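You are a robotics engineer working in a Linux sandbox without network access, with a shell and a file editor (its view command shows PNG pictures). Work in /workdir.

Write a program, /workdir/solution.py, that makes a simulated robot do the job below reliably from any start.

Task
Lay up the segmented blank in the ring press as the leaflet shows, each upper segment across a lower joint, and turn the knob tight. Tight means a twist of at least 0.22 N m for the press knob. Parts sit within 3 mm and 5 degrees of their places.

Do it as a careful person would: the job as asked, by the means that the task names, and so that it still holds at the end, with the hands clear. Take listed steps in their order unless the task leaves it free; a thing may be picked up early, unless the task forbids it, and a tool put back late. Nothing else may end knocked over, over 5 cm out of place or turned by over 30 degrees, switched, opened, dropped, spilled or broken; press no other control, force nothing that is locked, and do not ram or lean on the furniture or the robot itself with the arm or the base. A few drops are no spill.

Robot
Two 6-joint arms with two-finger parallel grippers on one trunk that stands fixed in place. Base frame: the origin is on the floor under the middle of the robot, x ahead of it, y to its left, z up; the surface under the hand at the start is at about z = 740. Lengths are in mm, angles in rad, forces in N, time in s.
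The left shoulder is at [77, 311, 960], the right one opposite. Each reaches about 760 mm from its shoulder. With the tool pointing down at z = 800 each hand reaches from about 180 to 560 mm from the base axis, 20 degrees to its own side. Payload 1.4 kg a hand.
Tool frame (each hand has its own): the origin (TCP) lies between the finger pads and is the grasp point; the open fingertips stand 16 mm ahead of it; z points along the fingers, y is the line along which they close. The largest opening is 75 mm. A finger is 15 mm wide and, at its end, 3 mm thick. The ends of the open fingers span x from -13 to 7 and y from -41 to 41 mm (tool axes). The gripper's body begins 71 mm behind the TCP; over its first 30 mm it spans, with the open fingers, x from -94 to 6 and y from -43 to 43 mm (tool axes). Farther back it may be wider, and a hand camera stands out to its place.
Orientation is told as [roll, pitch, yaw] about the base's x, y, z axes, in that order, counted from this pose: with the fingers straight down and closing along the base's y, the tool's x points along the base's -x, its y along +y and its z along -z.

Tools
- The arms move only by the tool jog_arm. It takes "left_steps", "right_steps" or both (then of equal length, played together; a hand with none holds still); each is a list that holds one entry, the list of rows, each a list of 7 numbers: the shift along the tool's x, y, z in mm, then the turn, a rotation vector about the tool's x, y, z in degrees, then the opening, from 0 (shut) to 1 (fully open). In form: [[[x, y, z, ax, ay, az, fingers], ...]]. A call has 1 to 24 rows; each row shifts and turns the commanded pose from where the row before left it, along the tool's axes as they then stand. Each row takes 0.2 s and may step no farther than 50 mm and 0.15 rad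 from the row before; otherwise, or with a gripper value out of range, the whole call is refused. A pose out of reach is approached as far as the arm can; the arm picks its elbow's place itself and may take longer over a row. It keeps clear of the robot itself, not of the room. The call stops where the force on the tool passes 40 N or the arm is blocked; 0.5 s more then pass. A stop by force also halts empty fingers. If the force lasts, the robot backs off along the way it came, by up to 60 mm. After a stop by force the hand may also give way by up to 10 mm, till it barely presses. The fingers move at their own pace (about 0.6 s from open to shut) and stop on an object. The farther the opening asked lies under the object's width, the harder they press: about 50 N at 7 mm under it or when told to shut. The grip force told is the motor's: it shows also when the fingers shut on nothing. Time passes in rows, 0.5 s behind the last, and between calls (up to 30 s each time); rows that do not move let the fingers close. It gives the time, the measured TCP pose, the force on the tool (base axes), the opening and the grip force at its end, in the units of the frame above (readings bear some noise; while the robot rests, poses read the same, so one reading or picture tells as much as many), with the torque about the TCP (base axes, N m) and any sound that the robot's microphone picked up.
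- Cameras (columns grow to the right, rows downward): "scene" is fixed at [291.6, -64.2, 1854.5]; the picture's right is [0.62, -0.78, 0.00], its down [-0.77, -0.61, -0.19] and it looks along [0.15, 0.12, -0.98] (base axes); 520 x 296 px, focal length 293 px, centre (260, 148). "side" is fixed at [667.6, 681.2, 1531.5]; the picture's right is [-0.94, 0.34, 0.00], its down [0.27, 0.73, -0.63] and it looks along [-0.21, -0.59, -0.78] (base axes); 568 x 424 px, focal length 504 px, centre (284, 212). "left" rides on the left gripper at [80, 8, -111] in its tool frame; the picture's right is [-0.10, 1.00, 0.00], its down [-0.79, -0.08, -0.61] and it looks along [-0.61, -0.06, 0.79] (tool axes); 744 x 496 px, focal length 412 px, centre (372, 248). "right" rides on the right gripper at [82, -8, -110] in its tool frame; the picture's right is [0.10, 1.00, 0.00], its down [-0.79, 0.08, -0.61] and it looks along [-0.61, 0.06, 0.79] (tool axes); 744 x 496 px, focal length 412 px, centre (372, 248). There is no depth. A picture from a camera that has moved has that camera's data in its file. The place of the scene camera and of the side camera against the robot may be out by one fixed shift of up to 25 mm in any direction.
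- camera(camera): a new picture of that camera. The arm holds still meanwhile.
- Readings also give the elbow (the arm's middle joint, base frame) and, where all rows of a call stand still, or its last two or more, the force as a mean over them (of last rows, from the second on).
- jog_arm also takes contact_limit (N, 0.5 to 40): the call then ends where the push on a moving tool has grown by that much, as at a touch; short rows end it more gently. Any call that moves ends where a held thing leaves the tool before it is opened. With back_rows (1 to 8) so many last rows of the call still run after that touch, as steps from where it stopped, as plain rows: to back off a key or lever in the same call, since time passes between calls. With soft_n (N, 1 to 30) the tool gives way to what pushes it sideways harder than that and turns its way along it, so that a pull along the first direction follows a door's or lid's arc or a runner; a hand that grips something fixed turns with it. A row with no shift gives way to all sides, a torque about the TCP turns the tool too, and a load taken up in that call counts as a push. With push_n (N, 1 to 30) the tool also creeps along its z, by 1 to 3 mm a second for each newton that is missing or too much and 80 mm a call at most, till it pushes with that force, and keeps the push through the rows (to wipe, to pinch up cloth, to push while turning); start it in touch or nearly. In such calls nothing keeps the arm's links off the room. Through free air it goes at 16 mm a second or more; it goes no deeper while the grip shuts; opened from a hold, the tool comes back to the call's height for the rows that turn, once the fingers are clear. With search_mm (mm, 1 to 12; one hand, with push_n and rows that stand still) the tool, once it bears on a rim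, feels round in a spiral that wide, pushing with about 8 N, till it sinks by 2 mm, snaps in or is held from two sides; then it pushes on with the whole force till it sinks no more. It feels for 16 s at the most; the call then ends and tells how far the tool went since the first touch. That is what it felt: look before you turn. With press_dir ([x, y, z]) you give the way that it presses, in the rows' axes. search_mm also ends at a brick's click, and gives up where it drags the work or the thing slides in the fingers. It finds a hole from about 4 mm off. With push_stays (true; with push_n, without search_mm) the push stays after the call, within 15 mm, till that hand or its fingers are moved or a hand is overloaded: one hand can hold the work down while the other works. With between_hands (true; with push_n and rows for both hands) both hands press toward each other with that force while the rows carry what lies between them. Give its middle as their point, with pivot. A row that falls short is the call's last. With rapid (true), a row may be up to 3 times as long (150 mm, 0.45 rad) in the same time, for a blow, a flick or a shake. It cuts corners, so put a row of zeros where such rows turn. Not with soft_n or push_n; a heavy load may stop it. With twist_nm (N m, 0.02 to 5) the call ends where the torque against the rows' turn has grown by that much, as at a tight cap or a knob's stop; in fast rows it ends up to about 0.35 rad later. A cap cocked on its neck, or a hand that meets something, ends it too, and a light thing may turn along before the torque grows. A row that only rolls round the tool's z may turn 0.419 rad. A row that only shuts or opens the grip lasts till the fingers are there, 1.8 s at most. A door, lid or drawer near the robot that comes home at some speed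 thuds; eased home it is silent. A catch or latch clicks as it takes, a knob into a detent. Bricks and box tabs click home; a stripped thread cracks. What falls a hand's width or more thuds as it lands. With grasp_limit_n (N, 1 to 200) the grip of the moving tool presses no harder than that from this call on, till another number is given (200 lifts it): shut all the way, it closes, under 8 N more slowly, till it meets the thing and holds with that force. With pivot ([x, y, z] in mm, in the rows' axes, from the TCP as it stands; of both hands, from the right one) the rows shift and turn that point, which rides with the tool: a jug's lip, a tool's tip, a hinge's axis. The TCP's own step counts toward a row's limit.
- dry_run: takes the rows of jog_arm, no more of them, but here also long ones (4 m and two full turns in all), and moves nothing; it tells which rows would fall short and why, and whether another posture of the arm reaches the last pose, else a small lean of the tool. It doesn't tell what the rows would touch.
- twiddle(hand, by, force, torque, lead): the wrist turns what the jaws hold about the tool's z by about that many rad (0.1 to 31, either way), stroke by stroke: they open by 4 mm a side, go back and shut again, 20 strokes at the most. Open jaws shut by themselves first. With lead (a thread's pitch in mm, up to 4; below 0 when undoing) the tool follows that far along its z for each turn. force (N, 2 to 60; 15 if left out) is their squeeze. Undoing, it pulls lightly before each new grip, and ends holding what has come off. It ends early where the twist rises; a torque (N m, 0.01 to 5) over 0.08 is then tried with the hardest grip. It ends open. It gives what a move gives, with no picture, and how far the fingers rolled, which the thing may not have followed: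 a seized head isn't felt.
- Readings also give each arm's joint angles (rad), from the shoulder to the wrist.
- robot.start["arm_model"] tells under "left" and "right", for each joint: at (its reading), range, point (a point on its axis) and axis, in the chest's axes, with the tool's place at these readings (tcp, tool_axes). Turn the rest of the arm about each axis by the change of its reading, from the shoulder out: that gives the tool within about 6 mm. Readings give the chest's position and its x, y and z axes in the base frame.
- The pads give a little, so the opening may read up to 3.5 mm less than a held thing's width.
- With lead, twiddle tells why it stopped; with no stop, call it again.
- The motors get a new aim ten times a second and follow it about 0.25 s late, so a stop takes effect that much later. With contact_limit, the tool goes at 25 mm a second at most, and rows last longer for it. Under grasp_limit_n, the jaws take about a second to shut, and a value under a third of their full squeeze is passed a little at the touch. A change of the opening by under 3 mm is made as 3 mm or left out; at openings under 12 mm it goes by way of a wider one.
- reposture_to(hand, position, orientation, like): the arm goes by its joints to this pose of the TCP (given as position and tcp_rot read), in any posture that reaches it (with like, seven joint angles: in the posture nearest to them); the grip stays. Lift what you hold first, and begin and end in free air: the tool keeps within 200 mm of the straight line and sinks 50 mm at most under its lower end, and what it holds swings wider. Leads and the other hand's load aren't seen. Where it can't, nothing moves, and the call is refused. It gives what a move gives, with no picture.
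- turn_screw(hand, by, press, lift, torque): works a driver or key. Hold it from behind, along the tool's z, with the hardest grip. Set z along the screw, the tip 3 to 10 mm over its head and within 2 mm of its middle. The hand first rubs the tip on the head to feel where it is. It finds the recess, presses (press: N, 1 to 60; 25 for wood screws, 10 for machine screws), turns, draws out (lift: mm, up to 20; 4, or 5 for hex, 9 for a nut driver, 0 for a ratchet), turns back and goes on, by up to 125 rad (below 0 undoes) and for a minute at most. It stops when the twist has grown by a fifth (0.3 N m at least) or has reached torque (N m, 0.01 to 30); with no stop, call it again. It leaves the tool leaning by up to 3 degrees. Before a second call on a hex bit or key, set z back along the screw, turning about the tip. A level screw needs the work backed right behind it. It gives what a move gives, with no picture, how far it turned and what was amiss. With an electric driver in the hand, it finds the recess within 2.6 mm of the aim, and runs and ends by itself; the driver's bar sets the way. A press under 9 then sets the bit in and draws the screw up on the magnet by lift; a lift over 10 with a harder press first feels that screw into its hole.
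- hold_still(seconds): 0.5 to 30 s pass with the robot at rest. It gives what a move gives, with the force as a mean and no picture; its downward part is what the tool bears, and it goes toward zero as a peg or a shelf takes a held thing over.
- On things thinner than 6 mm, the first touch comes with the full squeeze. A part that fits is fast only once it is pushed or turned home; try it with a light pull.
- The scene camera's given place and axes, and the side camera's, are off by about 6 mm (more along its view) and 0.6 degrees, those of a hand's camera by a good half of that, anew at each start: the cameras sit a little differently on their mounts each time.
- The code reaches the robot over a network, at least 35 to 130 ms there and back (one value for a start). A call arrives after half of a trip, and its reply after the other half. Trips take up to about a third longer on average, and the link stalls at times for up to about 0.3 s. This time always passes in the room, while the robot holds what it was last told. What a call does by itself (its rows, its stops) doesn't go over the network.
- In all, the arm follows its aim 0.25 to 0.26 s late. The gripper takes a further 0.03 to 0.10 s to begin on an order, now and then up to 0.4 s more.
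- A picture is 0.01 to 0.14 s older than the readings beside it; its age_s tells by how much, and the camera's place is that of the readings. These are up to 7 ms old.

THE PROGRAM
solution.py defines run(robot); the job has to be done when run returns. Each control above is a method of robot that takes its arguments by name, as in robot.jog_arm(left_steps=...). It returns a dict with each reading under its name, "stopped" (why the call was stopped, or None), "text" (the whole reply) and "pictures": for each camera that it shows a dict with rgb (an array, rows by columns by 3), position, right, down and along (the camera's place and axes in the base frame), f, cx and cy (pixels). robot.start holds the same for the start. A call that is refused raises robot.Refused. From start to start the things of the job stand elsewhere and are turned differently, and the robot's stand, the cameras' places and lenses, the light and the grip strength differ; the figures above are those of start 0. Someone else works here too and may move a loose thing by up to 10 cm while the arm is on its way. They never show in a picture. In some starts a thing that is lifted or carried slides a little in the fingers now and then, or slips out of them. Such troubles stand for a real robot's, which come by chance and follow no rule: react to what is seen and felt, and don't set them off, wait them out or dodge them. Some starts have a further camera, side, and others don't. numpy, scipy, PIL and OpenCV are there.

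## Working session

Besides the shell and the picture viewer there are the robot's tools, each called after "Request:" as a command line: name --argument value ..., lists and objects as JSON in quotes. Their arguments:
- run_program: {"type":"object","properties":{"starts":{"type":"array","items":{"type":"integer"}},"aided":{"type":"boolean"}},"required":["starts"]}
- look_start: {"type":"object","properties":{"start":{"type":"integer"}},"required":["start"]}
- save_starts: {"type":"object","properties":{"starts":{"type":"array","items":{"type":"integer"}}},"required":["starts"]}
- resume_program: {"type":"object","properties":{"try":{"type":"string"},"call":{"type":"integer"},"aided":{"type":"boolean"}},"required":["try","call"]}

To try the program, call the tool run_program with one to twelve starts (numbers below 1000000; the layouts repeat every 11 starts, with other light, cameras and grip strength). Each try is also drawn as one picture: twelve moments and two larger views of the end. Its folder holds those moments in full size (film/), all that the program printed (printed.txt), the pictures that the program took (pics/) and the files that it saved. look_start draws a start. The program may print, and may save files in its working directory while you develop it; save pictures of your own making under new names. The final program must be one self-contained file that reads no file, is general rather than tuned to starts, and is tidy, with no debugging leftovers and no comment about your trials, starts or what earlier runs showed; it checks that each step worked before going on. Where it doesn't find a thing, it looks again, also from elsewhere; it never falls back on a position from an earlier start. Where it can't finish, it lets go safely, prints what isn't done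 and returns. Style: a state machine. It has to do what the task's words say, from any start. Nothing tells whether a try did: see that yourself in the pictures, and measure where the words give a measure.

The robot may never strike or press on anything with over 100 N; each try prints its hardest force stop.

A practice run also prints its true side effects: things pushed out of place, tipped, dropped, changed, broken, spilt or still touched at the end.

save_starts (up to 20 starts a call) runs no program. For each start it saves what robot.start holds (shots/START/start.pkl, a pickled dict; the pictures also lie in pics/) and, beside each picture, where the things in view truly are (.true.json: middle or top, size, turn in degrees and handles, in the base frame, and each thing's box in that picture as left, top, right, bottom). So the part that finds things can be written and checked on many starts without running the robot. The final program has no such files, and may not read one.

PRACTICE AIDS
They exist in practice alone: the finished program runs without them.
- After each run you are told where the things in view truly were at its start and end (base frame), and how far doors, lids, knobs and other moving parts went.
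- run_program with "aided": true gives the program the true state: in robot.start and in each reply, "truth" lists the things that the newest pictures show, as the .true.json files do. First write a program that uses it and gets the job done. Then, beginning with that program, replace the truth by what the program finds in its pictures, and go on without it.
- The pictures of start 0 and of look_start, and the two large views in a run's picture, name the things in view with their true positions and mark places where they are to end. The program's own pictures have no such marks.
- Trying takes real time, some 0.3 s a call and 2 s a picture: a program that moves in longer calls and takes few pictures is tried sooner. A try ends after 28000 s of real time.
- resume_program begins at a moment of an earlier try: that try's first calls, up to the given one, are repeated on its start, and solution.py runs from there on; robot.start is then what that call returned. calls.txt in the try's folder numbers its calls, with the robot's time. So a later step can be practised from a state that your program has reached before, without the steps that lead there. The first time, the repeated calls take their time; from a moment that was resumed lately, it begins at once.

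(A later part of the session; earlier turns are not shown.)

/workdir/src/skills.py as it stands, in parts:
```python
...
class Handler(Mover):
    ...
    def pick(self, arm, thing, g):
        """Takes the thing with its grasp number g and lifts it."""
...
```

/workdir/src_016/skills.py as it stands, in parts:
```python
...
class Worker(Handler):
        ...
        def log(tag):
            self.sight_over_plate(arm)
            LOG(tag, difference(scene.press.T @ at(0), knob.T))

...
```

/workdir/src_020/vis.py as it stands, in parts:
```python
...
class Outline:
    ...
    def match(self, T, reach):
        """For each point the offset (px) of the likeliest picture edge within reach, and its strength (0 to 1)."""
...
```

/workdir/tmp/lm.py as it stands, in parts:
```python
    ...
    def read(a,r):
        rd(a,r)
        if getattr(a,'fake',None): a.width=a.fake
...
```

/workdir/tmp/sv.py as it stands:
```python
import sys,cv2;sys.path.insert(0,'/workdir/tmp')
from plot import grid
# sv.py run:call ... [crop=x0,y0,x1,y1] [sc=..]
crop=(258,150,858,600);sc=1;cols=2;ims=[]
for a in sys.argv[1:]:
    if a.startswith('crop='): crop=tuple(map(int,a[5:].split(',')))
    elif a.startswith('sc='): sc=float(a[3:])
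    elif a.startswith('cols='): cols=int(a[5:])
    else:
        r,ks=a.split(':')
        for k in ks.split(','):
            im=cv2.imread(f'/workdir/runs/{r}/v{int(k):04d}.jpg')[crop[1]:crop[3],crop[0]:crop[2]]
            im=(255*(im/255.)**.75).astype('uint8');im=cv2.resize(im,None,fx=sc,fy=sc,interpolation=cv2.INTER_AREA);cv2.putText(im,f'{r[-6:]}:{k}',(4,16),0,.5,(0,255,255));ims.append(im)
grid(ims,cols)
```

```bash
cd /workdir; cat src/choose.py; cat tmp/harness.py; cat tmp/e13.py
```

```text
# --------------------------------------------------------------------------- choosing how to do a step

def best_checked(scores, check, most=400):
    """The index of the best score, and that score, once each is multiplied by its costly check."""
    best = (None, 0.0)
    for i in np.argsort(-scores, axis=None)[:most]:
        if scores.flat[i] <= best[1]:
            break
        index = np.unravel_index(i, scores.shape)
        best = max(best, (index, scores.flat[i] * check(*index)), key=lambda entry: entry[1])
    return best


class Transfer:
    """A thing to be taken by an arm with one of its grasps, and either its seat or its stance on the table."""

    def __init__(self, thing, arm=None, grasp=None, seat=None, T=None):
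        self.thing, self.arm, self.grasp, self.seat, self.T = thing, arm, grasp, seat, T
        self.grasps, self.in_stance = thing.grasps, thing.in_stance


class Planner:
    """Finds arms, grasps and places that are within reach and clear of everything."""
    LEAST = 0.22

    def __init__(self, scene):
        self.scene, self.arms = scene, scene.arms
        self.random = np.random.default_rng(0)

    def whim(self, thing, shape):
        """Factors for scores that bring other ways to the fore once a thing has given trouble."""
        return 1 - min(0.15 * thing.failures, 0.6) * self.random.random(shape)

    def press_room(self, arm, press, layers=4):
        """The room around the press and its lowest layers, were it to stand at that pose."""
        scene = self.scene
        around = [(PRESS.solids, press, 0)] + [(t.shape.solids, press @ t.seat.T, 0) for t in scene.laid if t.seat.layer < layers]
        return Room(scene, arm, [scene.press, *(t for t in scene.things if norm(t.p - press[:3, 3]) < 125 or t.seat)], around)

    def seat_ratings(self, arm, seat, press):
        """For each grasp, how well the arm lays a part with it, the press standing at that pose."""
        room, grasps = self.press_room(arm, press), seat.kind.grasps
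        if seat.kind.shape is not SEGMENT:
            rating = np.minimum(room.rate(press @ seat.T, grasps), room.reach(press @ seat.near(up=seat.travel) @ grasps.T))
            return np.tile(rating.reshape(-1, len(TILTS)).max(0), len(rating) // len(TILTS))
        tools = press @ np.array([seat.near(out=out, up=3) for out in (6, 0)])[:, None] @ grasps.T
        rating = np.minimum(room.rate(press @ seat.near(up=3), grasps), room.reach(tools[0]))
        rating[(grasps.width != WIDE) & bool(seat.layer)] = 0.0
        for g in np.flatnonzero(rating):
            rating[g] = min(rating[g], *(room.space(T, grasps.width[g]) for T in tools[:1 + seat.layer, g]))
        return rating

    def ways_to_lay(self, seats, press):
        """The ratings by arm, seat and grasp; for the upper ring, which needs a fine hand, only the better ones count."""
        ratings = np.array([[self.seat_ratings(arm, seat, press) for seat in seats] for arm in self.arms])
        return ratings * (ratings >= 0.72 * ratings.max((0, 2), keepdims=True)) if seats[0].layer == 1 else ratings

    def direct(self, things, seats):
        """The easiest transfer of one of the things straight to one of the seats, or None."""
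        grasps = seats[0].kind.grasps
        puts = self.ways_to_lay(seats, self.scene.press.T)
        picks = np.array([[Room(self.scene, arm).rate(t.stance, grasps) for t in things] for arm in self.arms])
        both = np.minimum(puts[:, None], picks[:, :, None])
        merits = np.array([grasps.merit * self.whim(t, len(grasps.T)) / (1 + t.failures) for t in things])
        scores = np.where(both > self.LEAST, both * merits[:, None], 0.0)
        a, t, s, g = np.unravel_index(scores.argmax(), scores.shape)
        return Transfer(things[t], self.arms[a], g, seat=seats[s]) if scores.any() else None

    def best_turn(self, arm, seat):
        """The turn (degrees) of a round part about the rod with which the arm that holds it works best."""
        turns = np.arange(0, 360, 5)
        room, press = Room(self.scene, arm), self.scene.press.T
        tools = np.array([press @ turned(seat.near(up=up), turns) @ inv(arm.in_hand) for up in (0, seat.travel + LIFT)])
        scores = arm.ease(arm.kin.inverse(tools)).min(0) - 0.1 * np.abs(arm.kin.inverse(tools[0])[:, 4]) / DEG
        index, _ = best_checked(np.nan_to_num(scores), lambda n: room.space(tools[0, n], arm.width + SPARE))
        if index is None:
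            raise Trouble(f"the {seat.kind.name} is held in a way that does not reach the rod")
        return turns[index]

    def swing(self, arm, G, highest):
        """The range of turns (degrees, clockwise) for a stroke at the knob with the tool at G in its frame, and its ease."""
        seat, turns = LEAFLET[-1][0], np.arange(0, 360, 5)
        tools = np.array([self.scene.press.T @ turned(seat.near(up=up), turns) @ G for up in (0, highest)])
        ease = arm.ease(arm.kin.inverse(tools)).min(0)
        ease[self.press_room(arm, self.scene.press.T, 3).clearance(tools[0], KNOB_OPENING) < 2] = 0.0
        for length in (120, 90, 60, 40):
            worst = np.min([np.roll(ease, k) for k in range(length // 5 + 1)], 0)
            if worst.max() > 10:
                return turns[worst.argmax()], length, worst.max()
        return 0, 0, 0.0

    def knob_stroke(self):
        """The arm, the tool's pose in the knob's frame, and the start and length of the best stroke."""
        strokes = [(arm, G, *self.swing(arm, G, LIFT)) for arm in self.arms for G in KNOB_GRASPS.T[:len(TILTS)]]
        return max(strokes, key=lambda s: s[3] + min(s[4], 22) - tilt_of(s[1]) / DEG / 4)[:4]

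    def free_spots(self, thing, press):
        """Flat places with room for the thing and for fingers around it."""
        scene, radius = self.scene, thing.shape.radius
        spots = np.mgrid[300:650:22, -350:351:28, 0:1].reshape(3, -1).T + [0, scene.home[1, 3], 0]
        free = scene.on_mat(spots, radius + 6)
        if thing.kind.material != "pale":
            free |= ~scene.on_mat(spots, -radius - 14)
        keep_off = [(T[:3, 3], 125) for T in (scene.press.T, press)]
        for centre, room in keep_off + [(t.p, t.shape.radius + 12) for t in scene.loose if t is not thing]:
            free &= norm((spots - centre)[:, :2]) > radius + room
        return spots[free] + np.outer(scene.ground(spots[free]), UP)

    @staticmethod
    def put_manner(transfer, way):
        """The stance in which a thing is put on the ground, level or rolled either way, and its pose once it is let go."""
        def grounded(T, own):
            return lifted(T, -apply(T @ own, transfer.thing.shape.corners)[:, 2].min())

        rest = pose(about(0, way * 90 * DEG)) @ transfer.in_stance
        rest = rest @ pose(about(1, math.pi * (rest[2, 2] < -0.8)))
        return grounded(pose(about(0, way * 57 * DEG)), transfer.in_stance), grounded(rest, np.eye(4))

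    def staging(self, thing, seats, press, begun=None):
        """A transfer of the thing to a free spot from where it gets to one of the seats, or None.

        With a transfer that is begun, its arm and grasp are kept.
        """
        scene, transfer = self.scene, begun or Transfer(thing)
        grasps, flat = transfer.grasps, thing.kind.grasps
        places = pose(about(2, np.arange(0, 360, 15) * DEG)[:, None], self.free_spots(thing, press)).reshape(-1, 4, 4)
        manners = [self.put_manner(transfer, way) for way in ((0, 1, -1) if grasps is EDGEWISE_GRASPS else (0,))]
        poses, rests = (np.concatenate([places @ manner[i] for manner in manners]) for i in (0, 1))
        rooms = [Room(scene, arm, [thing], [(FULL_PRESS, press, 0)]) for arm in self.arms]
        firsts, onward = [], []
        for room in rooms:
            if begun is None:
                picks = Room(scene, room.arm).rate(thing.stance, grasps) * grasps.merit * self.whim(thing, len(grasps.T))
                firsts += [(room, g, picks[g]) for g in np.argsort(-picks)[:4] if picks[g] > 0.08]
            elif begun.arm is room.arm:
                firsts += [(room, begun.grasp, 1.0)]
        if not firsts or not len(poses):
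            return None
        for room, puts in zip(rooms, self.ways_to_lay(seats, press).max(1) * flat.merit):
            onward += [(room, g, np.minimum(room.reach(rests @ flat.T[g]), puts[g])) for g in np.argsort(-puts)[:10]]
        onward_ratings = np.array([step[2] for step in onward]) * (rests[:, 2, 2] > 0.8)
        nearness = 1 - norm(poses[:, :3, 3] - thing.p) / 2500 - norm(poses[:, :3, 3] - press[:3, 3]) / 2500
        scores = np.array([room.reach(poses @ grasps.T[g]) * rating for room, g, rating in firsts]) * nearness
        scores *= (0.03 + 0.1 * (rests[:, 2, 2] > 0.8) + onward_ratings.max(0)) * self.whim(thing, len(poses))

        def check(i, n):
            room, g, _ = firsts[i]
            space = room.space(poses[n] @ grasps.T[g], grasps.width[g] + (SPARE if poses[n, 2, 2] > 0.8 else TIPPING_SPARE - 2))
            room, g, ratings = onward[onward_ratings[:, n].argmax()]
            return min(space, room.space(rests[n] @ flat.T[g], flat.opening[g])) if ratings[n] and space else space

        index, _ = best_checked(scores, check)
        if index is None:
            return None
        room, transfer.grasp, _ = firsts[index[0]]
        transfer.arm, transfer.seat, transfer.T = room.arm, None, poses[index[1]]
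        return transfer

    def handiness(self, thing, pull=(0, 0, 0)):
        """How well the thing, shifted by the pull, could be taken once the press is full."""
        grasps, best = thing.grasps, 0.0
        tools = shift(pull) @ thing.stance @ grasps.T
        for arm in self.arms:
            room = Room(self.scene, arm, [thing], [(FULL_PRESS, self.scene.press.T, 0)])
            best = max(best, best_checked(room.reach(tools), lambda g: room.space(tools[g], grasps.opening[g]))[1])
        return best

    def press_ease(self, poses):
        """For each pose of the press, how easily (degrees from the joints' limits) the hardest open seat is reached."""
        scene, grasps = self.scene, SEGMENT_GRASPS
        worst = np.full(len(poses), 30.0)
        for seat in scene.open_seats(sum(LEAFLET[:5], [])):
            best = np.full(len(poses), -30.0)
            for arm in self.arms:
                room = Room(scene, arm, scene.things)
                tools = seat.near(out=4, up=3) @ grasps.T
                usable = (grasps.width == WIDE) | (seat is LEAFLET[0][0])
                usable[usable] = [room.space(scene.press.T @ tools[g], grasps.opening[g]) > 0.6 for g in np.flatnonzero(usable)]
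                eases = [arm.ease(arm.kin.inverse(lifted(poses[:, None] @ tools[usable], up))) for up in (0, LIFT)]
                best = np.maximum(best, np.minimum(*eases).max(1, initial=-30.0))
            worst = np.minimum(worst, best)
        return worst

    def working_pose(self):
        """Where the press should stand: with every seat in easy reach, and not far from where it is."""
        scene = self.scene
        steps = np.concatenate([circle(length, 24, 0) for length in (30, 45, 60, 72, 85, 100, 130, 170)])
        turns = np.array([0, -7, 7, -14, 14])
        poses = pose(about(2, yaw_of(scene.given) + turns * DEG)[:, None], scene.press.p + steps).reshape(-1, 4, 4)
        effort = np.repeat(np.abs(turns), len(steps)) / 3.5 + np.tile(norm(steps), len(turns)) / 12
        fit = scene.on_mat(poses[:, :3, 3], 62)
        poses, effort = poses[fit], effort[fit]
        ease = np.minimum(*(self.press_ease(turned(poses, turn)) for turn in (-3, 3)))
        return poses[(np.minimum(ease, 22) - effort - [0.7 * len(self.blockers(T)) for T in poses]).argmax()]

    def blockers(self, goal):
        """The loose things in the way of the press to the goal."""
        path = np.linspace(self.scene.press.p[:2], goal[:2, 3], 5)
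        gaps = [norm(apply(t.T, t.shape.corners)[:, None, :2] - path).min(0) for t in self.scene.loose]
        return [t for t, gap in zip(self.scene.loose, gaps) if gap.min() < min(106, gap[0] - 1)]

    def rod_grasp(self, goal):
        """The transfer with which the press is best drawn to the goal, or None."""
        scene, grasps = self.scene, ROD_GRASPS
        rooms = [Room(scene, arm) for arm in self.arms]
        ahead = [Room(scene, arm, [scene.press, *scene.laid]) for arm in self.arms]
        scores = np.array([np.minimum(room.reach(scene.press.T @ grasps.T), room.reach(goal @ grasps.T)) for room in rooms])
        index, _ = best_checked(scores * grasps.merit * self.whim(scene.press, scores.shape), lambda a, g: min(
            rooms[a].space(scene.press.T @ grasps.T[g], 30.0), ahead[a].space(goal @ grasps.T[g], 30.0)))
        return index and Transfer(scene.press, self.arms[index[0]], index[1], T=goal)

    def pulls(self, thing):
        """Shifts that would make the thing handier, with their gains."""
        scene = self.scene
        pulls = np.concatenate([circle(length, 16, 0) for length in (30, 50, 75)])
        farness = np.min([norm((thing.p + pulls - arm.kin.base)[:, :2]) for arm in self.arms], 0)
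        gains = np.array([self.handiness(thing, pull) for pull in pulls])
        gains += 0.4 * np.clip((farness.max() - farness) / 150, 0, 1) ** 2 + 0.02
        gains *= np.where(scene.on_mat(thing.p + pulls, 12) == scene.on_mat(thing.p), 1.0, 0.4)
        room, outline = Room(scene, self.arms[0], [thing]), at_height(apply(thing.T, thing.shape.dots), MAT_Z + 8)
        for i, pull in enumerate(pulls):
            gaps = room.gaps(outline + np.linspace(0.2 * pull, 1.1 * pull, 6)[:, None])
            gains[i] *= np.clip(gaps.min() / 5, 0.05, 1) * (1 - norm(pull) / 300) * scene.on_table(thing.p + 1.3 * pull)
        return pulls, gains * self.whim(thing, len(gains))

    def rake(self, thing):
        """An arm, a pose of its shut fingers behind the thing's top and their stroke from there; or None."""
        scene, dots = self.scene, apply(thing.T, thing.shape.dots)
        top = dots[dots[:, 2] > dots[:, 2].max() - 12]
        level, middle = top[:, 2].max(), apply(thing.T, thing.shape.middle * UP)
        manners = np.array(list(itertools.product((0, -20, 20, -40, 40), (0, 20, 35, 45, 52, 58, 63),
                                                  (0, -45, 45, -90, 90, -105, 105))))
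        backs = np.array([4, 9, 15, 22])
        pulls, gains = self.pulls(thing)
        best = (0.0,)
        for arm in self.arms:
            line = math.degrees(math.atan2(*(middle - arm.kin.base)[1::-1]))
            hands = np.array([tool_pose((0, 0, 0), line + turn, tilt, spin) for turn, tilt, spin in manners])
            lowest = apply(hands, [(x, y, 16) for x in (-6.5, 6.5) for y in (-3, 3)])[..., 2].min(1)
            touch = apply(hands, [(0, 0, 16)])[:, 0]
            touch = touch - hands[:, :3, 2] * np.maximum((touch[:, 2] - lowest - 7) / hands[:, 2, 2], 0)[:, None]
            hands = shift(np.c_[middle[:2] - touch[:, :2], level - 11 - lowest]) @ hands
            with_it, without = Room(scene, arm), Room(scene, arm, [thing])
            for i in np.argsort(-gains)[:10]:
                way = unit(pulls[i])
                behind = ((middle - top) @ way).max()
                starts = shift(-np.outer(behind + 3 + backs, way))[:, None] @ hands
                ends = shift(pulls[i] - (behind + 5) * way) @ hands
                scores = np.minimum(with_it.reach(starts), without.reach(ends)) * (1 - manners[:, 1] / 250) * gains[i]
                scores *= (1 - backs[:, None] / 100) * self.whim(thing, scores.shape)
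                index, score = best_checked(np.where(scores > best[0], scores, 0.0), lambda b, n: min(
                    with_it.space(starts[b, n], 0.0, 4.0), without.space(ends[n], 0.0, 4.0),
                    without.space((starts[b, n] + ends[n]) / 2, 0.0, 4.0)), 250)
                if score > best[0]:
                    best = (score, arm, starts[index], (ends[index[1]] - starts[index])[:3, 3])
        return best[1:] or None


# ---- dev harness
import pickle, os, time
np.set_printoptions(precision=1, suppress=True, linewidth=200)
class Rec:
    def __init__(s, robot): s.r = robot; s.start = robot.start; s.Refused = robot.Refused; s.n = 0; s.t = robot.start['time']; s.truth = None; s.reply = robot.start
    def __getattr__(s, name):
        def call(**kw):
            s.n += 1; r = getattr(s.r, name)(**kw); s.t = r.get('time', s.t); s.truth = r.get('truth', s.truth)
            if name != 'camera': s.reply = r
            return r
        return call
SEATS = [None] + sum(LEAFLET, [])
REC = None; VERB = 1; OUT = None; NPIC = [0]
def LOG(tag, *a):
    if len(a) == 3 and isinstance(a[0], View):
        view, thing, fit = a
        if getattr(view, 'im', None) is None: view.im = np.ascontiguousarray(cv2.resize(view.smooth[:, :, ::-1].astype(np.uint8), None, fx=1.5, fy=1.5)); view.k = REC.n
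        o = Outline(view, thing.shape, fit.T, [] if tag == 'held' else REC.W.scene.bodies(thing), 5.0)
        for p in (o.seen_at(fit.T)[0] if len(o) else []): cv2.circle(view.im, tuple(int(((x + .5) * 1.5 - .5) * 16) for x in p), 12, (0, 255, 0) if tag != 'press' else (255, 0, 255), -1, cv2.LINE_AA, 4)
        cv2.imwrite(f'v{view.k:04d}.jpg', view.im[::-1, ::-1])
        d = difference(thing.T, fit.T); d[3:] /= DEG
        txt = f'{tag} q{fit.quality:.2f} s{fit.seen:.2f} d{d}'
    else:
        txt = tag + ' ' + ' '.join(str(np.r_[x[:3], x[3:] / DEG]) if isinstance(x, np.ndarray) and x.shape == (6,) else '%.2f' % x if isinstance(x, float) else str(x) for x in a)
    line = f'[{REC.n} {REC.t:.0f}s] {txt}'
    open('log.txt', 'a').write(line + '\n')
    if tag in PRINTED: print(line)
def save(W, J=None):
    S = W.scene
    arms = [{k: v for k, v in a.__dict__.items() if k not in ('robot', 'kin', 'told', 'held')} | dict(held=S.things.index(a.held) if a.held else None) for a in S.arms]
    extra = {k: v for k, v in S.__dict__.items() if isinstance(v, (np.ndarray, float, int))}
    pickle.dump(dict(arms=arms, press=S.press.T, extra=extra, things=[(t.kind.name, t.T, t.trust, SEATS.index(t.seat)) for t in S.things], job=J and dict(inspected=[k.name for k in J.inspected], searches=J.searches, spot=J.spot, pf=S.press.failures, f=[t.failures for t in S.things]), busy=[S.arms.index(a) for a in W.busy], n=REC.n, start=REC.first), open(f'state{REC.n}.pkl', 'wb'))
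    LOG('saved', REC.n)
def begin(robot, resume=None):
    global REC
    REC = Rec(robot); REC.first = {k: v for k, v in robot.start.items()}
    if resume:
        D = pickle.load(open(resume, 'rb')); REC.start = REC.first = D['start']; REC.n = D['n']
    REC.W = W = Worker(REC); S = W.scene
    if resume:
        kinds = {k.name: k for k in PARTS}; S.press = Thing(RING_PRESS, D['press']); S.__dict__.update(D['extra'])
        for k, T, trust, st in D['things']: S.things.append(Thing(kinds[k], T, trust)); S.things[-1].seat = SEATS[st]
        for a, d in zip(S.arms, D['arms']):
            a.__dict__.update(d); a.set_errors(a.errors); a.held = None if d['held'] is None else S.things[d['held']]
        W.busy = [S.arms[i] for i in D['busy']]; W.saved = D.get('job')
    return W
LIMIT = [2500, 12]
def STOP(J):
    if REC.t > LIMIT[0] or open('log.txt').read().count('TROUBLE') > LIMIT[1]: print('dev limit'); return True
    return False
PRINTED = ('TROUBLE', 'REFUSED', 'LOST')
def PROBE(*a): pass
def job_of(W):
    J = Job(W); d = getattr(W, 'saved', None)
    if d:
        J.inspected = {k for k in PARTS if k.name in d['inspected']}; J.searches = d['searches']; J.spot = d['spot']; W.scene.press.failures = d['pf']
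        for t, f in zip(W.scene.things, d['f']): t.failures = f
    return J
RESUME = None
def run(robot):
    W = begin(robot, RESUME); J = job_of(W)
    if RESUME: return J.run(J.choose)
    for a in W.scene.arms: a.mount = find_mount(a, robot.start['pictures'][a.name]).T
    J.run(J.calibrate)
_tap = Arm.tap
def tap_logged(a, steps, learn=True):
    q, T = a.q, a.T; _tap(a, steps, learn)
    open('taps.txt', 'a').write(' '.join('%.3f' % x for x in [REC.n, a.side, learn, a.held is not None, *(q / DEG), *(steps / DEG), *((a.q - q) / DEG), *(a.T - T)[:3, 3]]) + '\n')
Arm.tap = tap_logged
def PROBE(J, arm, G, start):
    if not os.getcwd().endswith(('start23', 'start24', 'start27')): return
    W, S = J.worker, J.scene; knob = S.the(STAR_KNOB)
    def tool(turn, up=0.0): return pose(about(2, yaw_of(S.press.T) + turn * DEG), knob.p + up * UP) @ G
    for grip, bear in ((0, 0), (1, 1), (1, 14)):
        arm.line(tool(start)); offset = W.sight_knob(arm); turn = start - (start + 12 - offset[5] / DEG) % 60 + 12
        arm.line(tool(turn)); arm.settle(tool(turn), arm.weights(WORLD, (2, 2, 2.2, 4, 4, 5)), 2)
        if grip: arm.grip(0.0)
        before = arm.T; prev = arm.q; rows = []
        for a in np.arange(1.5, 25, 1.5):
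            q = arm.kin.inverse(pose(about(2, -a * DEG), knob.p - bear * UP) @ shift(-knob.p) @ before)
            q1 = arm.kin.inverse(pose(about(2, -(a + 1.5) * DEG), knob.p - bear * UP) @ shift(-knob.p) @ before)
            arm.play([q + np.sign(q1 - q) * arm.LEAD])
            f = REC.reply.get(arm.name + '_wrist_force', [0, 0, 0])
            rows.append('%.1f:%d/%d' % (-arm.twist(before, arm.T)[5] / DEG, arm.moment[2] * 100, f[2]))
            if 'crack' in REC.reply['text'] or 'click' in REC.reply['text']: LOG('SOUND', a, REC.reply['text'][-150:])
        LOG('PROBE', grip, bear, offset, *rows)
        arm.grip(KNOB_OPENING)
    LOG('PROBE end', W.sight_knob(arm))
```

```bash
cd /workdir; cat tmp/lg.sh; for s in 28; do tmp/lg.sh 021_start$s 'KNOB|STROKE|TWIST|TIGHT|PROBE|LAID plate|TROUBLE' 170 | tail -75; done
```

```text
#!/bin/sh
# lg.sh run [regex] : upper-case lines of a log
grep -E "^\[[0-9]+ [0-9]+s\] +(${2:-[A-Z]})" /workdir/runs/$1/log.txt | cut -c1-${3:-130}
[73 150s] TROUBLE the walnut segment is not where it was
[678 1082s] LAID plate [ 0.7 -0.2  1.  -0.2 -0.1 -5. ]
[714 1136s] KNOB [-2.6  0.1  1.3  0.1 -1.6  0. ]
[716 1144s] KNOB [ -1.5   2.6   1.3  -0.6  -1.3 -59.6]
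[718 1146s] KNOB [ -1.4   2.7   1.3  -0.5  -1.3 -59.6]
[721 1151s] STROKES left 27 30 120
[729 1168s] STROKE [ -1.9  -0.9  10.    0.1  -0.2 -29.5] 1 35.30 120 [ 0.3 -0.2 -1.1] [-0. -0. -2.] [507.3  56.1] [-2. -2. -1.]
[735 1179s] TWIST the left arm stopped: stopped in row 7 (left hand): the torque grew by the amount asked; the commanded pose is now the measured one [ 22.   5. -12.]
[735 1179s] STROKE [  -0.8   -0.3    9.9    0.3   -0.1 -149.8] 0 35.30 25 [-1.3  0.3  0.1] [ 0.1  0.5 -2. ] [506.   54.4] [ 22.   5. -12.]
[741 1195s] STROKE [  -0.7   -0.6    9.9    0.4   -0.  -172.6] -23 35.70 27 [-1.1  1.  -0.5] [ 0.1  0.5 -2. ] [505.3  53.9] [-8. -8.  2.]
[748 1206s] TWIST the left arm stopped: stopped in row 8 (left hand): the torque grew by the amount asked; the commanded pose is now the measured one [ 28.   7. -12.]
[748 1206s] STROKE [ -0.7  -0.5   9.9  -0.3  -0.1 161.7] 12 35.70 27 [-0.9  0.9  0.3] [ 0.1  0.5 -2. ] [505.5  54.1] [ 28.   7. -12.]
[756 1220s] STROKE [ -0.4  -0.7   9.8  -0.3  -0.1 137.5] -13 36.30 28 [-0.7  0.6 -0.4] [ 0.1  0.5 -2. ] [504.7  53.8] [-36. -24.  -7.]
[765 1241s] STROKE [ -1.9  -1.7   9.6  -0.2  -0.2 109.9] -40 35.30 78 [ 0.6  0.9 -0.5] [ 0.1  0.5 -2. ] [506.4  55.1] [-15.  -8.   6.]
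[772 1254s] TWIST the left arm stopped: stopped in row 8 (left hand): the torque grew by the amount asked; the commanded pose is now the measured one [ 33.   6. -15.]
[772 1254s] STROKE [-1.5 -1.4  9.1 -0.1 -0.2 33.4] 3 35.30 33 [0.1 2.  0.1] [ 0.1  0.5 -2. ] [505.9  54.4] [ 33.   6. -15.]
[779 1268s] TWIST the left arm stopped: stopped in row 6 (left hand): the torque grew by the amount asked; the commanded pose is now the measured one [35. 40. -9.]
[779 1268s] STROKE [-0.3 -0.7  9.4 -0.  -0.2  2. ] -28 35.50 4 [-0.2  0.1  0.3] [ 0.1  0.5 -2. ] [505.1  54.5] [35. 40. -9.]
[786 1282s] TWIST the left arm stopped: stopped in row 4 (left hand): the torque grew by the amount asked; the commanded pose is now the measured one [21. 29. -4.]
[786 1282s] STROKE [-0.1 -0.7  9.3 -0.  -0.2 -0.8] -31 35.30 2 [-0.3  0.4  0.1] [ 0.1  0.5 -2. ] [504.3  53.5] [21. 29. -4.]
[794 1296s] TWIST the left arm stopped: stopped in row 4 (left hand): the torque grew by the amount asked; the commanded pose is now the measured one [  8.   7. -12.]
[794 1296s] STROKE [-0.2 -0.7  9.3  0.  -0.2 -2.9] -33 35.30 2 [-0.1  0.2  0.1] [ 0.1  0.5 -2. ] [504.1  53. ] [  8.   7. -12.]
[803 1311s] TWIST the left arm stopped: stopped in row 4 (left hand): the torque grew by the amount asked; the commanded pose is now the measured one [20. 30. -7.]
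[803 1311s] STROKE [-1.6 -1.5  9.1  0.  -0.2 -3.1] -33 35.30 2 [-0.1  0.3  0.1] [ 0.1  0.5 -2. ] [505.6  53.5] [20. 30. -7.]
[811 1331s] STROKE [-0.3 -0.8  9.4  0.  -0.2 -5.2] -35 35.30 29 [-0.1  1.3 -0.2] [ 0.1  0.5 -2. ] [504.   52.2] [-30. -32.  -4.]
[817 1345s] STROKE [ -0.3  -0.6   9.2   0.1  -0.2 -34.4] -4 35.50 114 [ 1.1  4.4 -1. ] [ 0.1  0.5 -2. ] [504.7  52.1] [-5. -3. -1.]
[824 1361s] STROKE [  -0.1   -0.5    8.8    0.3   -0.1 -148.6] 1 35.50 121 [ 0.8  1.6 -1.1] [-0.  -0.7 -2. ] [505.7  54.3] [-4. -7.  2.]
[831 1378s] STROKE [-0.  -0.5  8.3 -0.2 -0.2 92.2] 2 35.30 122 [ 0.6  0.6 -1.2] [-0.3 -0.9 -2. ] [505.9  54.7] [-14.  -7.  -6.]
[837 1393s] STROKE [ -0.1  -0.6   8.    0.1  -0.2 -28. ] 2 35.50 122 [ 1.2  2.4 -0.9] [-0.5 -0.6 -2. ] [506.   54.6] [-20. -41.   1.]
[843 1408s] STROKE [  -0.1   -0.4    7.4    0.3   -0.1 -149.2] 1 35.30 120 [ 0.3  0.9 -0.9] [-1.1 -1.4 -2. ] [506.9  55.6] [-28. -28.  -4.]
[850 1425s] STROKE [-0.5 -0.5  7.1 -0.2 -0.2 90.8] 1 35.50 120 [ 0.3  0.8 -0.9] [-1.4 -1.6 -2. ] [507.5  55.7] [-23. -24.   0.]
[857 1442s] STROKE [ -0.3  -0.4   6.6   0.1  -0.2 -28.7] 1 35.50 121 [-0.   0.3 -0.8] [-1.8 -1.7 -2. ] [507.7  55.4] [-14.  -9.   2.]
[863 1458s] STROKE [  -0.3   -0.5    6.2    0.3   -0.1 -148.9] 1 35.30 120 [-0.5  0.2 -0.7] [-2.  -1.5 -2. ] [507.7  55.2] [-19.  -3.  -1.]
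[869 1474s] STROKE [-0.3 -0.6  5.8 -0.2 -0.2 91.4] 1 35.50 120 [-0.4  0.2 -1.1] [-2.1 -1.1 -2. ] [507.8  55.7] [-20.   7.   0.]
[875 1490s] STROKE [ -0.2  -0.6   5.4   0.1  -0.2 -28.7] 1 35.30 120 [-0.6  0.5 -1. ] [-2.2 -0.9 -2. ] [507.4  55.3] [-16.   2.  -2.]
[881 1507s] STROKE [  -0.1   -0.5    4.9    0.3   -0.1 -148.8] 1 35.30 120 [-0.6 -0.1 -1. ] [-2.  -0.7 -2. ] [507.1  55.4] [-11.   5.  -2.]
[886 1523s] TWIST the left arm stopped: stopped in row 24 (left hand): the torque grew by the amount asked; the commanded pose is now the measured one [32. 29. -6.]
[886 1523s] STROKE [-0.1 -0.5  4.4 -0.2 -0.2 91.1] 1 35.30 119 [ 1.1  1.9 -1.1] [-1.9 -0.2 -2. ] [506.9  55.2] [32. 29. -6.]
[893 1535s] TWIST the left arm stopped: stopped in row 4 (left hand): the torque grew by the amount asked; the commanded pose is now the measured one [24.  7. -5.]
[893 1535s] STROKE [ -0.4  -0.6   4.2   0.1  -0.2 -27.4] 3 35.50 1 [0.  0.5 0.4] [-2.7 -0.9 -2. ] [508.1  56. ] [24.  7. -5.]
[898 1540s] TWIST the left arm stopped: stopped in row 3 (left hand): the torque grew by the amount asked; the commanded pose is now the measured one [31. 23.  5.]
[898 1540s] STROKE [ -0.3  -0.6   4.3   0.1  -0.2 -29.2] 1 35.50 1 [-0.2  0.   0.1] [-2.7 -0.9 -2. ] [507.5  55.3] [31. 23.  5.]
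[903 1546s] TWIST the left arm stopped: stopped in row 3 (left hand): the torque grew by the amount asked; the commanded pose is now the measured one [ 9. 20. -1.]
[903 1546s] STROKE [ -0.5  -0.6   4.2   0.1  -0.2 -29.6] 0 35.30 1 [0.2 0.4 0. ] [-2.7 -0.9 -2. ] [507.1  54.7] [ 9. 20. -1.]
[908 1551s] TWIST the left arm stopped: stopped in row 4 (left hand): the torque grew by the amount asked; the commanded pose is now the measured one [26. 11. -5.]
[908 1551s] STROKE [ -0.4  -0.6   4.2   0.1  -0.2 -30.5] 0 35.50 1 [-0.2  0.6  0.1] [-2.7 -0.9 -2. ] [506.6  54.9] [26. 11. -5.]
[913 1557s] TWIST the left arm stopped: stopped in row 4 (left hand): the torque grew by the amount asked; the commanded pose is now the measured one [28. 26. -7.]
[913 1557s] STROKE [ -0.3  -0.5   4.1   0.1  -0.2 -31.9] -2 35.70 1 [-0.9 -0.2  0.1] [-2.7 -0.9 -2. ] [506.3  55.7] [28. 26. -7.]
[918 1566s] TWIST the left arm stopped: stopped in row 12 (left hand): the torque grew by the amount asked; the commanded pose is now the measured one [  7. -12. -15.]
[918 1566s] STROKE [ -0.3  -0.5   4.1   0.1  -0.2 -33.2] -3 35.90 11 [0.6 1.3 0. ] [-2.7 -0.9 -2. ] [505.3  54.1] [  7. -12. -15.]
[924 1576s] TWIST the left arm stopped: stopped in row 9 (left hand): the torque grew by the amount asked; the commanded pose is now the measured one [ 7. -5. -3.]
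[924 1576s] STROKE [ -0.4  -0.6   4.3   0.1  -0.2 -42.5] -12 35.70 8 [ 0.6  0.8 -0.2] [-2.7 -0.9 -2. ] [505.1  54.1] [ 7. -5. -3.]
[931 1588s] TWIST the left arm stopped: stopped in row 3 (left hand): the torque grew by the amount asked; the commanded pose is now the measured one [18. 23.  5.]
[931 1588s] STROKE [ -0.7  -0.6   4.3   0.1  -0.2 -48. ] -18 35.30 1 [-0.5 -0.3  0.2] [-2.7 -0.9 -2. ] [505.1  54.1] [18. 23.  5.]
[938 1598s] TWIST the left arm stopped: stopped in row 4 (left hand): the torque grew by the amount asked; the commanded pose is now the measured one [19. 11.  1.]
[938 1598s] STROKE [ -0.7  -0.6   4.3   0.1  -0.2 -48.6] -19 35.30 1 [-0.4  0.6 -0.3] [-2.7 -0.9 -2. ] [504.9  53.2] [19. 11.  1.]
[945 1610s] TWIST the left arm stopped: stopped in row 5 (left hand): the torque grew by the amount asked; the commanded pose is now the measured one [ 20.   9. -10.]
[945 1610s] STROKE [ -0.9  -0.6   4.4   0.1  -0.2 -49.1] -19 35.50 2 [-1.1 -0.   0.1] [-2.7 -0.9 -2. ] [504.3  52.8] [ 20.   9. -10.]
[952 1623s] TWIST the left arm stopped: stopped in row 4 (left hand): the torque grew by the amount asked; the commanded pose is now the measured one [20. 16. -6.]
[952 1623s] STROKE [ -0.8  -0.7   4.4   0.1  -0.2 -50.7] -21 35.50 1 [-0.9  0.2 -0.2] [-2.7 -0.9 -2. ] [503.7  52.7] [20. 16. -6.]
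[959 1635s] TWIST the left arm stopped: stopped in row 4 (left hand): the torque grew by the amount asked; the commanded pose is now the measured one [23. 16. -3.]
[959 1635s] STROKE [ -0.9  -0.7   4.4   0.1  -0.2 -51.7] -22 35.30 1 [-0.3  0.1  0.1] [-2.7 -0.9 -2. ] [502.3  52.1] [23. 16. -3.]
[961 1638s] TIGHT False
```

```bash
cd /workdir; ls runs/021_start28 | head -20; ls runs/021_start28/film; cat runs/021_start28/printed.txt | tail -30 | cut -c1-250; ls start0 start0/pics
```

```text
calls.txt
film
film.png
log.txt
pics
printed.txt
solution.py
state111.pkl
state121.pkl
state132.pkl
state134.pkl
state144.pkl
state170.pkl
state194.pkl
state216.pkl
state235.pkl
state261.pkl
state281.pkl
state302.pkl
state322.pkl
00_0s.png
01_59s.png
02_104s.png
03_166s.png
04_263s.png
05_370s.png
06_583s.png
07_758s.png
08_940s.png
09_1167s.png
10_1368s.png
11_1645s.png
[73 150s] TROUBLE the walnut segment is not where it was
Not done: the knob does not get tight. Not laid: nothing. The knob is not known to be tight.
start0:
pics

start0/pics:
000_left.json
000_left.png
000_right.json
000_right.png
000_scene.json
000_scene.png
000_side.json
000_side.png
```

```bash
cd /workdir; for s in 31 30 26 27; do echo == $s; grep -B7 -E "left the tool|leaves the tool|TROUBLE.*held thing" runs/021_start$s/log.txt | grep -E "landed|draw in|TROUBLE|pick" | cut -c1-150 | tail -32; done; ls runs/021_start31 | grep -v -E "^(v|state)"
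```

```text
== 31
[528 898s] landed [-0.6 -0.1 -0.2 -0.5  0.8  0.1]
[529 900s] draw in [0.2, -7.2, 0.5, 0.2, -0.2, -0.1]
[531 902s] draw in [-0.5, -0.9, 0.4, 0.7, -0.2, 0.0]
[532 903s] TROUBLE the right arm stopped: stopped in row 3 (right hand): the held thing left the tool; the commanded pose is now the measured one
[601 1026s] landed [ 0.7 -0.6  0.4 -0.7 -0.8  0.9]
[602 1027s] draw in [-0.1, -6.2, 0.4, 0.3, 0.2, -0.8]
[605 1030s] draw in [-0.1, -0.2, 0.5, 0.5, 0.2, -0.1]
[606 1032s] TROUBLE the right arm stopped: stopped in row 3 (right hand): the held thing left the tool; the commanded pose is now the measured one
[655 1122s] landed [-0.   0.1  1.3 -0.3 -0.3 -0.1]
[656 1123s] draw in [-0.2, -8.8, 0.2, 0.1, 0.1, 0.1]
[658 1124s] draw in [0.8, -1.4, 0.3, 1.1, 0.5, -0.2]
[662 1128s] draw in [-0.3, 1.0, 0.1, 0.8, 0.2, 0.1]
[663 1130s] TROUBLE the left arm stopped: stopped in row 3 (left hand): the held thing left the tool; the commanded pose is now the measured one
[756 1282s] landed [-0.1 -0.2  0.2 -0.4  0.4  0.5]
[757 1283s] draw in [0.2, -6.7, 0.6, 0.2, -0.1, -0.4]
[759 1284s] draw in [-0.5, -0.4, 0.6, 0.6, -0.0, -0.0]
[760 1286s] TROUBLE the right arm stopped: stopped in row 3 (right hand): the held thing left the tool; the commanded pose is now the measured one
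[819 1399s] landed [ 0.2 -0.9  0.5 -0.4 -0.5  0.9]
[820 1401s] draw in [0.0, -6.3, 0.5, 0.2, 0.1, -0.8]
[823 1404s] draw in [0.5, 0.0, 0.4, 0.5, 0.0, -0.4]
[824 1406s] TROUBLE the right arm stopped: stopped in row 3 (right hand): the held thing left the tool; the commanded pose is now the measured one
[921 1578s] landed [0.2 0.5 0.2 0.  0.2 0.1]
[922 1580s] draw in [-0.3, -7.6, 0.7, 0.0, -0.0, -0.1]
[924 1581s] draw in [-0.1, -0.3, 0.5, 0.5, -0.0, -0.3]
[925 1583s] TROUBLE the left arm stopped: stopped in row 3 (left hand): the held thing left the tool; the commanded pose is now the measured one
== 30
[564 982s] landed [ 0.4 -0.   0.4  0.5  0.9  0.4]
[565 984s] draw in [-0.2, -7.9, 0.4, -0.2, -0.2, -0.4]
[567 985s] draw in [-0.1, 0.0, 0.4, 0.3, -0.3, 0.1]
[568 987s] TROUBLE the right arm stopped: stopped in row 3 (right hand): the held thing left the tool; the commanded pose is now the measured one
[698 1251s] landed [-0.5  0.7  0.2 -0.3  0.5  0.7]
[699 1252s] draw in [0.2, -8.6, 0.5, 0.1, -0.1, -0.6]
[701 1254s] draw in [-0.5, 0.0, 0.4, 0.6, -0.1, -0.2]
[702 1256s] TROUBLE the right arm stopped: stopped in row 3 (right hand): the held thing left the tool; the commanded pose is now the measured one
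[829 1522s] landed [ 0.2  0.2  0.1  0.3 -0.3 -0. ]
[830 1524s] draw in [0.0, -9.0, 0.6, -0.1, 0.1, 0.0]
[832 1526s] draw in [-0.6, 0.8, 0.3, 0.4, 0.1, -0.0]
[833 1527s] TROUBLE the right arm stopped: stopped in row 3 (right hand): the held thing left the tool; the commanded pose is now the measured one
== 26
[598 965s] landed [ 0.7 -0.5  0.2 -0.2 -0.5 -0. ]
[599 966s] draw in [0.3, -8.1, 0.5, 0.0, 0.1, 0.1]
[601 968s] draw in [-2.0, 1.6, 0.5, 0.5, -0.2, -0.3]
[603 969s] draw in [-0.7, 0.4, 0.5, 0.5, -0.2, -0.6]
[604 971s] TROUBLE the left arm stopped: stopped in row 3 (left hand): the held thing left the tool; the commanded pose is now the measured one
[661 1063s] landed [ 0.6  1.4  0.2  0.4  0.  -0.3]
[662 1065s] draw in [0.1, -11.8, 0.6, -0.2, -0.0, 0.2]
[665 1068s] draw in [-1.1, 1.6, 0.5, 0.5, 0.3, -1.2]
[668 1070s] draw in [-0.0, 1.1, 0.4, 0.4, 0.1, 0.7]
[669 1072s] TROUBLE the left arm stopped: stopped in row 3 (left hand): the held thing left the tool; the commanded pose is now the measured one
[935 1720s] landed [ 0.8 -0.4  0.2 -0.3 -0.3  0.1]
[936 1722s] draw in [0.1, -7.8, 0.4, 0.1, 0.1, -0.0]
[939 1725s] draw in [-0.4, 0.9, 0.5, 0.5, 0.1, -0.7]
[940 1728s] TROUBLE the left arm stopped: stopped in row 3 (left hand): the held thing left the tool; the commanded pose is now the measured one
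== 27
[584 924s] landed [ 0.5  0.4 -0.  -0.5 -0.2 -0.3]
[585 925s] draw in [0.1, -10.4, 0.5, 0.2, 0.1, 0.3]
[588 928s] draw in [-0.4, -0.7, 0.5, 0.7, 0.1, 0.0]
[589 930s] TROUBLE the right arm stopped: stopped in row 3 (right hand): the held thing left the tool; the commanded pose is now the measured one
calls.txt
film
film.png
log.txt
pics
printed.txt
solution.py
taps.txt
```

```bash
cd /workdir; sed -n 525,540p runs/021_start31/calls.txt | cut -c1-260; ls runs/021_start31/v05[23]*; ls runs/021_start31/pics | sed -n 1,3p; grep -n -A14 "^\[532 " runs/021_start31/log.txt | cut -c1-140 | head -30
```

```text
525 897.2 s jog_arm
526 897.3 s camera
527 898.5 s jog_arm
528 898.6 s camera
529 900.0 s jog_arm
530 901.5 s jog_arm
531 901.6 s camera
532 903.2 s jog_arm
533 905.5 s jog_arm
534 908.1 s jog_arm
535 909.3 s jog_arm
536 909.4 s camera
537 912.8 s jog_arm
538 914.0 s jog_arm
539 914.0 s camera
540 919.9 s jog_arm
runs/021_start31/v0521.jpg
runs/021_start31/v0524.jpg
runs/021_start31/v0526.jpg
runs/021_start31/v0528.jpg
runs/021_start31/v0531.jpg
runs/021_start31/v0536.jpg
000_left.json
000_left.png
000_right.json
561:[532 903s] TROUBLE the right arm stopped: stopped in row 3 (right hand): the held thing left the tool; the commanded pose is now the mea
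562:[532 903s] state recover
563-[533 906s] state look_again
564-[536 909s] press q0.83 s0.56 d[-0.6 -2.1 -1.  -0.6  0.2 -0.1]
565-[536 909s] state choose
566-[536 909s] saved 536
567-[536 909s] state search
568-[539 914s] SEARCH ['padauk segment']
569-[539 914s] state choose
570-[539 914s] saved 539
571-[539 914s] state search
572-[541 920s] SEARCH ['padauk segment']
573-[541 920s] state choose
574-[541 920s] saved 541
575-[541 920s] state search
576-[544 926s] press q0.81 s0.49 d[ 2.  -1.8  0.5  0.2 -0.  -0.3]
```

```bash
cd /workdir; python3 tmp/sv.py 021_start31:528,531,536 021_start30:567 cols=2 sc=0.7
```

```text
(no output)
```

View /workdir/tmp/m.png

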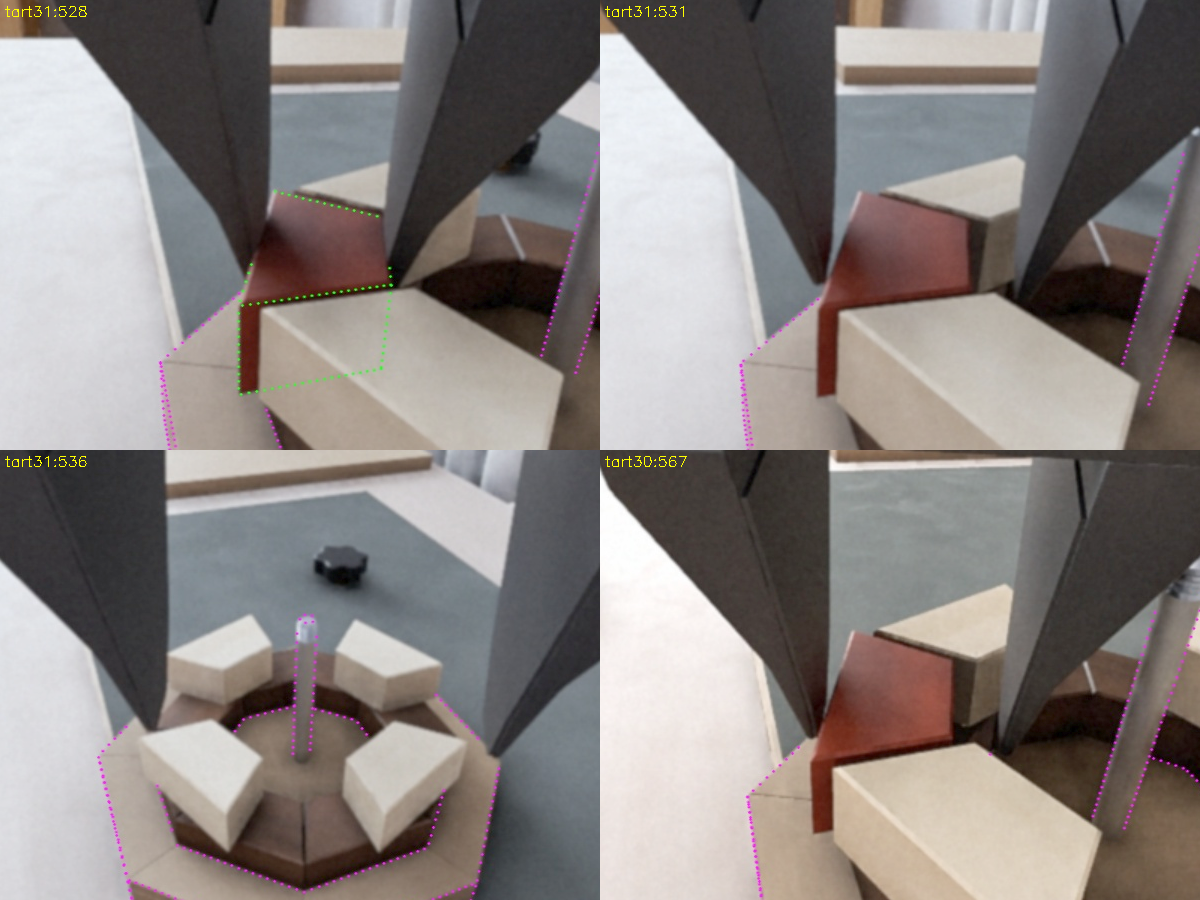

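```bash
cd /workdir; cat > tmp/x1.py <<'E'
import re,glob
for s in range(22,33):
    L=open(f'/workdir/runs/021_start{s}/log.txt').read().split('\n')
    out=[];pick=None
    for i,l in enumerate(L):
        m=re.match(r'\[(\d+) \d+s\] pick (\w+) (\[.*\]) (\w+) (\d+) (\w+)',l)
        if m: pick=m.groups()
        if 'draw in' in l and 'draw in' not in L[i+1] and not L[i+1].split('] ')[1].startswith('press'):
            nxt=L[i+1]
            res='SHOT' if 'TROUBLE' in nxt else nxt.split()[-1]
            if pick[1]=='pad': out.append(f"{pick[5]}{pick[3][0]}g{pick[4]}:{res}")
    w=[float(l.split()[-1]) for l in L if '] width' in l]
    print(s,' '.join(out))
E
python3 tmp/x1.py
```

```text
22 
23 14rg5:27.80 15rg14:27.80 13rg8:27.80 16rg17:27.80 13lg6:27.80
24 15rg18:27.60 16rg19:27.60 13lg5:27.80 14lg17:27.80 14lg14:27.80 13lg4:27.80 16rg19:27.60 13lg5:27.80 14lg5:27.80 13lg5:27.80 13lg4:28.10 13lg6:27.80 13lg7:27.80 14lg15:27.80 14lg14:27.80
25 14rg7:27.90 13lg6:27.90 15lg15:27.90 15lg15:27.70 16lg8:27.90
26 15rg18:27.90 15lg15:27.30 14lg15:SHOT 14lg14:SHOT 14lg15:SHOT 13lg7:27.90 14lg4:27.70
27 14rg4:27.80 15rg15:SHOT 15rg15:28.00 16rg17:27.80
28 15rg17:27.90 16rg19:27.70 14lg19:27.70 13lg5:27.90
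29 14rg4:27.80 15rg14:27.80 16rg16:27.80 13lg6:27.80
30 14rg5:SHOT 14rg4:SHOT 14rg7:SHOT
31 14rg6:SHOT 15rg16:SHOT 13lg5:SHOT 15rg16:SHOT 15rg16:SHOT 14lg4:27.80 13lg5:SHOT
32 15rg16:28.10 16rg19:27.80 14rg6:27.70 13lg5:27.90 13lg6:27.80 15lg15:27.90
```

```bash
cd /workdir; for s in 31 30 26 27; do echo == $s; grep -E "pick pad|left the tool|RAKE pad|CAL|DRAWN" runs/021_start$s/log.txt | cut -c1-90 | tail -22; done
```

```text
== 31
[31 64s] CAL 13 2.11 [576.4   2.4 749. ] [0. 0.]
[92 176s] DRAWN [-4.9  5.1  0.2  0.  -0.2 -1.6]
[94 178s] DRAWN [-0.   2.5  0.4 -0.  -0.2 -0.6]
[97 182s] pick pad [ 698. -179.  760.] right 9 None
[510 874s] pick pad [ 530. -345.  759.] right 6 14
[532 903s] TROUBLE the right arm stopped: stopped in row 3 (right hand): the held thing le
[581 995s] pick pad [ 527. -241.  758.] right 16 15
[606 1032s] TROUBLE the right arm stopped: stopped in row 3 (right hand): the held thing l
[634 1089s] pick pad [328. -50. 751.] left 5 13
[663 1130s] TROUBLE the left arm stopped: stopped in row 3 (left hand): the held thing lef
[730 1250s] pick pad [ 483. -180.  759.] right 16 15
[760 1286s] TROUBLE the right arm stopped: stopped in row 3 (right hand): the held thing l
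[797 1367s] pick pad [ 372. -133.  751.] right 16 15
[824 1406s] TROUBLE the right arm stopped: stopped in row 3 (right hand): the held thing l
[855 1474s] pick pad [328.  33. 751.] left 4 14
[885 1516s] pick pad [ 614. -122.  760.] right 7 None
[903 1549s] pick pad [367. -70. 751.] left 5 13
[925 1583s] TROUBLE the left arm stopped: stopped in row 3 (left hand): the held thing lef
[948 1644s] pick pad [494.  36. 780.] left 35 None
== 30
[31 66s] CAL 13 2.41 [577.3 -43.8 749. ] [0. 0.]
[92 182s] DRAWN [-4.6 -1.1  0.9  0.1 -0.1 -0.6]
[146 278s] RAKE pad [ 742. -110.  755.] 22 right [  0. -50.] 63
[189 381s] RAKE pad [ 736. -112.  757.] 25 right [-12. -30.] 58
[199 405s] RAKE pad [ 742. -110.  757.] 25 right [-20. -48.] 58
[208 424s] RAKE pad [749. -98. 756.] 10 right [-29. -71.] 58
[546 953s] pick pad [ 537. -408.  760.] right 5 14
[568 987s] TROUBLE the right arm stopped: stopped in row 3 (right hand): the held thing le
[632 1110s] RAKE pad [725. -94. 768.] 83 right [-31. -76.] 58
[678 1216s] pick pad [ 533. -284.  759.] right 4 14
[702 1256s] TROUBLE the right arm stopped: stopped in row 3 (right hand): the held thing l
[738 1335s] pick pad [ 296. -199.  755.] right 24 None
[788 1451s] pick pad [ 296. -200.  754.] right 36 None
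[810 1495s] pick pad [ 344. -169.  751.] right 7 14
[833 1527s] TROUBLE the right arm stopped: stopped in row 3 (right hand): the held thing l
[874 1619s] pick pad [ 407. -170.  762.] right 25 None
[915 1719s] pick pad [ 405. -172.  762.] right 23 None
[962 1816s] RAKE pad [ 726. -107.  769.] 75 right [-71.  29.] 63
[1007 1922s] RAKE pad [ 730. -133.  760.] 13 right [-71.  29.] 63
[1050 2020s] pick pad [ 351. -158.  753.] right 34 None
== 26
[627 1007s] pick pad [376. 211. 754.] left 25 None
[644 1041s] pick pad [459. 239. 759.] left 14 14
[669 1072s] TROUBLE the left arm stopped: stopped in row 3 (left hand): the held thing lef
[681 1102s] pick pad [507.  81. 806.] left 4 13
[705 1163s] RAKE pad [484.  79. 791.] 38 left [-40.  40.] 20
[720 1206s] RAKE pad [487.  81. 779.] 21 left [-62.  62.] 35
[729 1231s] RAKE pad [485.  95. 787.] 37 left [-71.  29.] 20
[740 1256s] RAKE pad [483.  92. 787.] 36 right [-58.  58.] 35
[754 1290s] RAKE pad [447. 105. 803.] 44 left [ 0. 32.] 0
[770 1328s] RAKE pad [486.  94. 787.] 41 left [-54.  54.] 35
[789 1375s] RAKE pad [486.  96. 786.] 39 left [-54.  54.] 35
[806 1427s] RAKE pad [486.  93. 788.] 43 right [-54.  54.] 45
[826 1482s] RAKE pad [485.  93. 787.] 37 left [-54.  54.] 45
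[843 1529s] RAKE pad [486.  92. 789.] 52 left [-54.  54.] 20
[855 1563s] RAKE pad [479.  92. 792.] 36 left [-58.  58.] 20
[893 1659s] pick pad [467. 111. 793.] left 45 None
[910 1689s] pick pad [342.  95. 752.] left 15 14
[940 1728s] TROUBLE the left arm stopped: stopped in row 3 (left hand): the held thing lef
[968 1793s] pick pad [621. -75. 760.] right 58 None
[983 1817s] pick pad [456. -74. 758.] left 7 13
[1022 1866s] pick pad [641.  -5. 760.] right 59 None
[1043 1902s] pick pad [347.  13. 750.] left 4 14
== 27
[31 64s] CAL 13 1.98 [568.2 -48.9 749. ] [0. 0.]
[58 124s] DRAWN [-6.9 -0.8 -0.8 -0.   0.   5.2]
[60 127s] DRAWN [-1.3 -3.1 -0.4 -0.  -0.1  0.6]
[63 131s] pick pad [ 702. -118.  760.] right 19 None
[81 158s] RAKE pad [689.  20. 760.] 1 right [-31.  76.] 52
[467 764s] pick pad [670.  89. 760.] left 58 None
[524 850s] pick pad [ 523. -302.  760.] right 4 14
[554 888s] pick pad [ 587. -255.  760.] right 15 15
[589 930s] TROUBLE the right arm stopped: stopped in row 3 (right hand): the held thing le
[624 1006s] pick pad [369.  24. 750.] right 15 15
[650 1038s] pick pad [ 534. -198.  759.] right 4 None
[668 1064s] pick pad [ 478. -231.  759.] right 17 16
```

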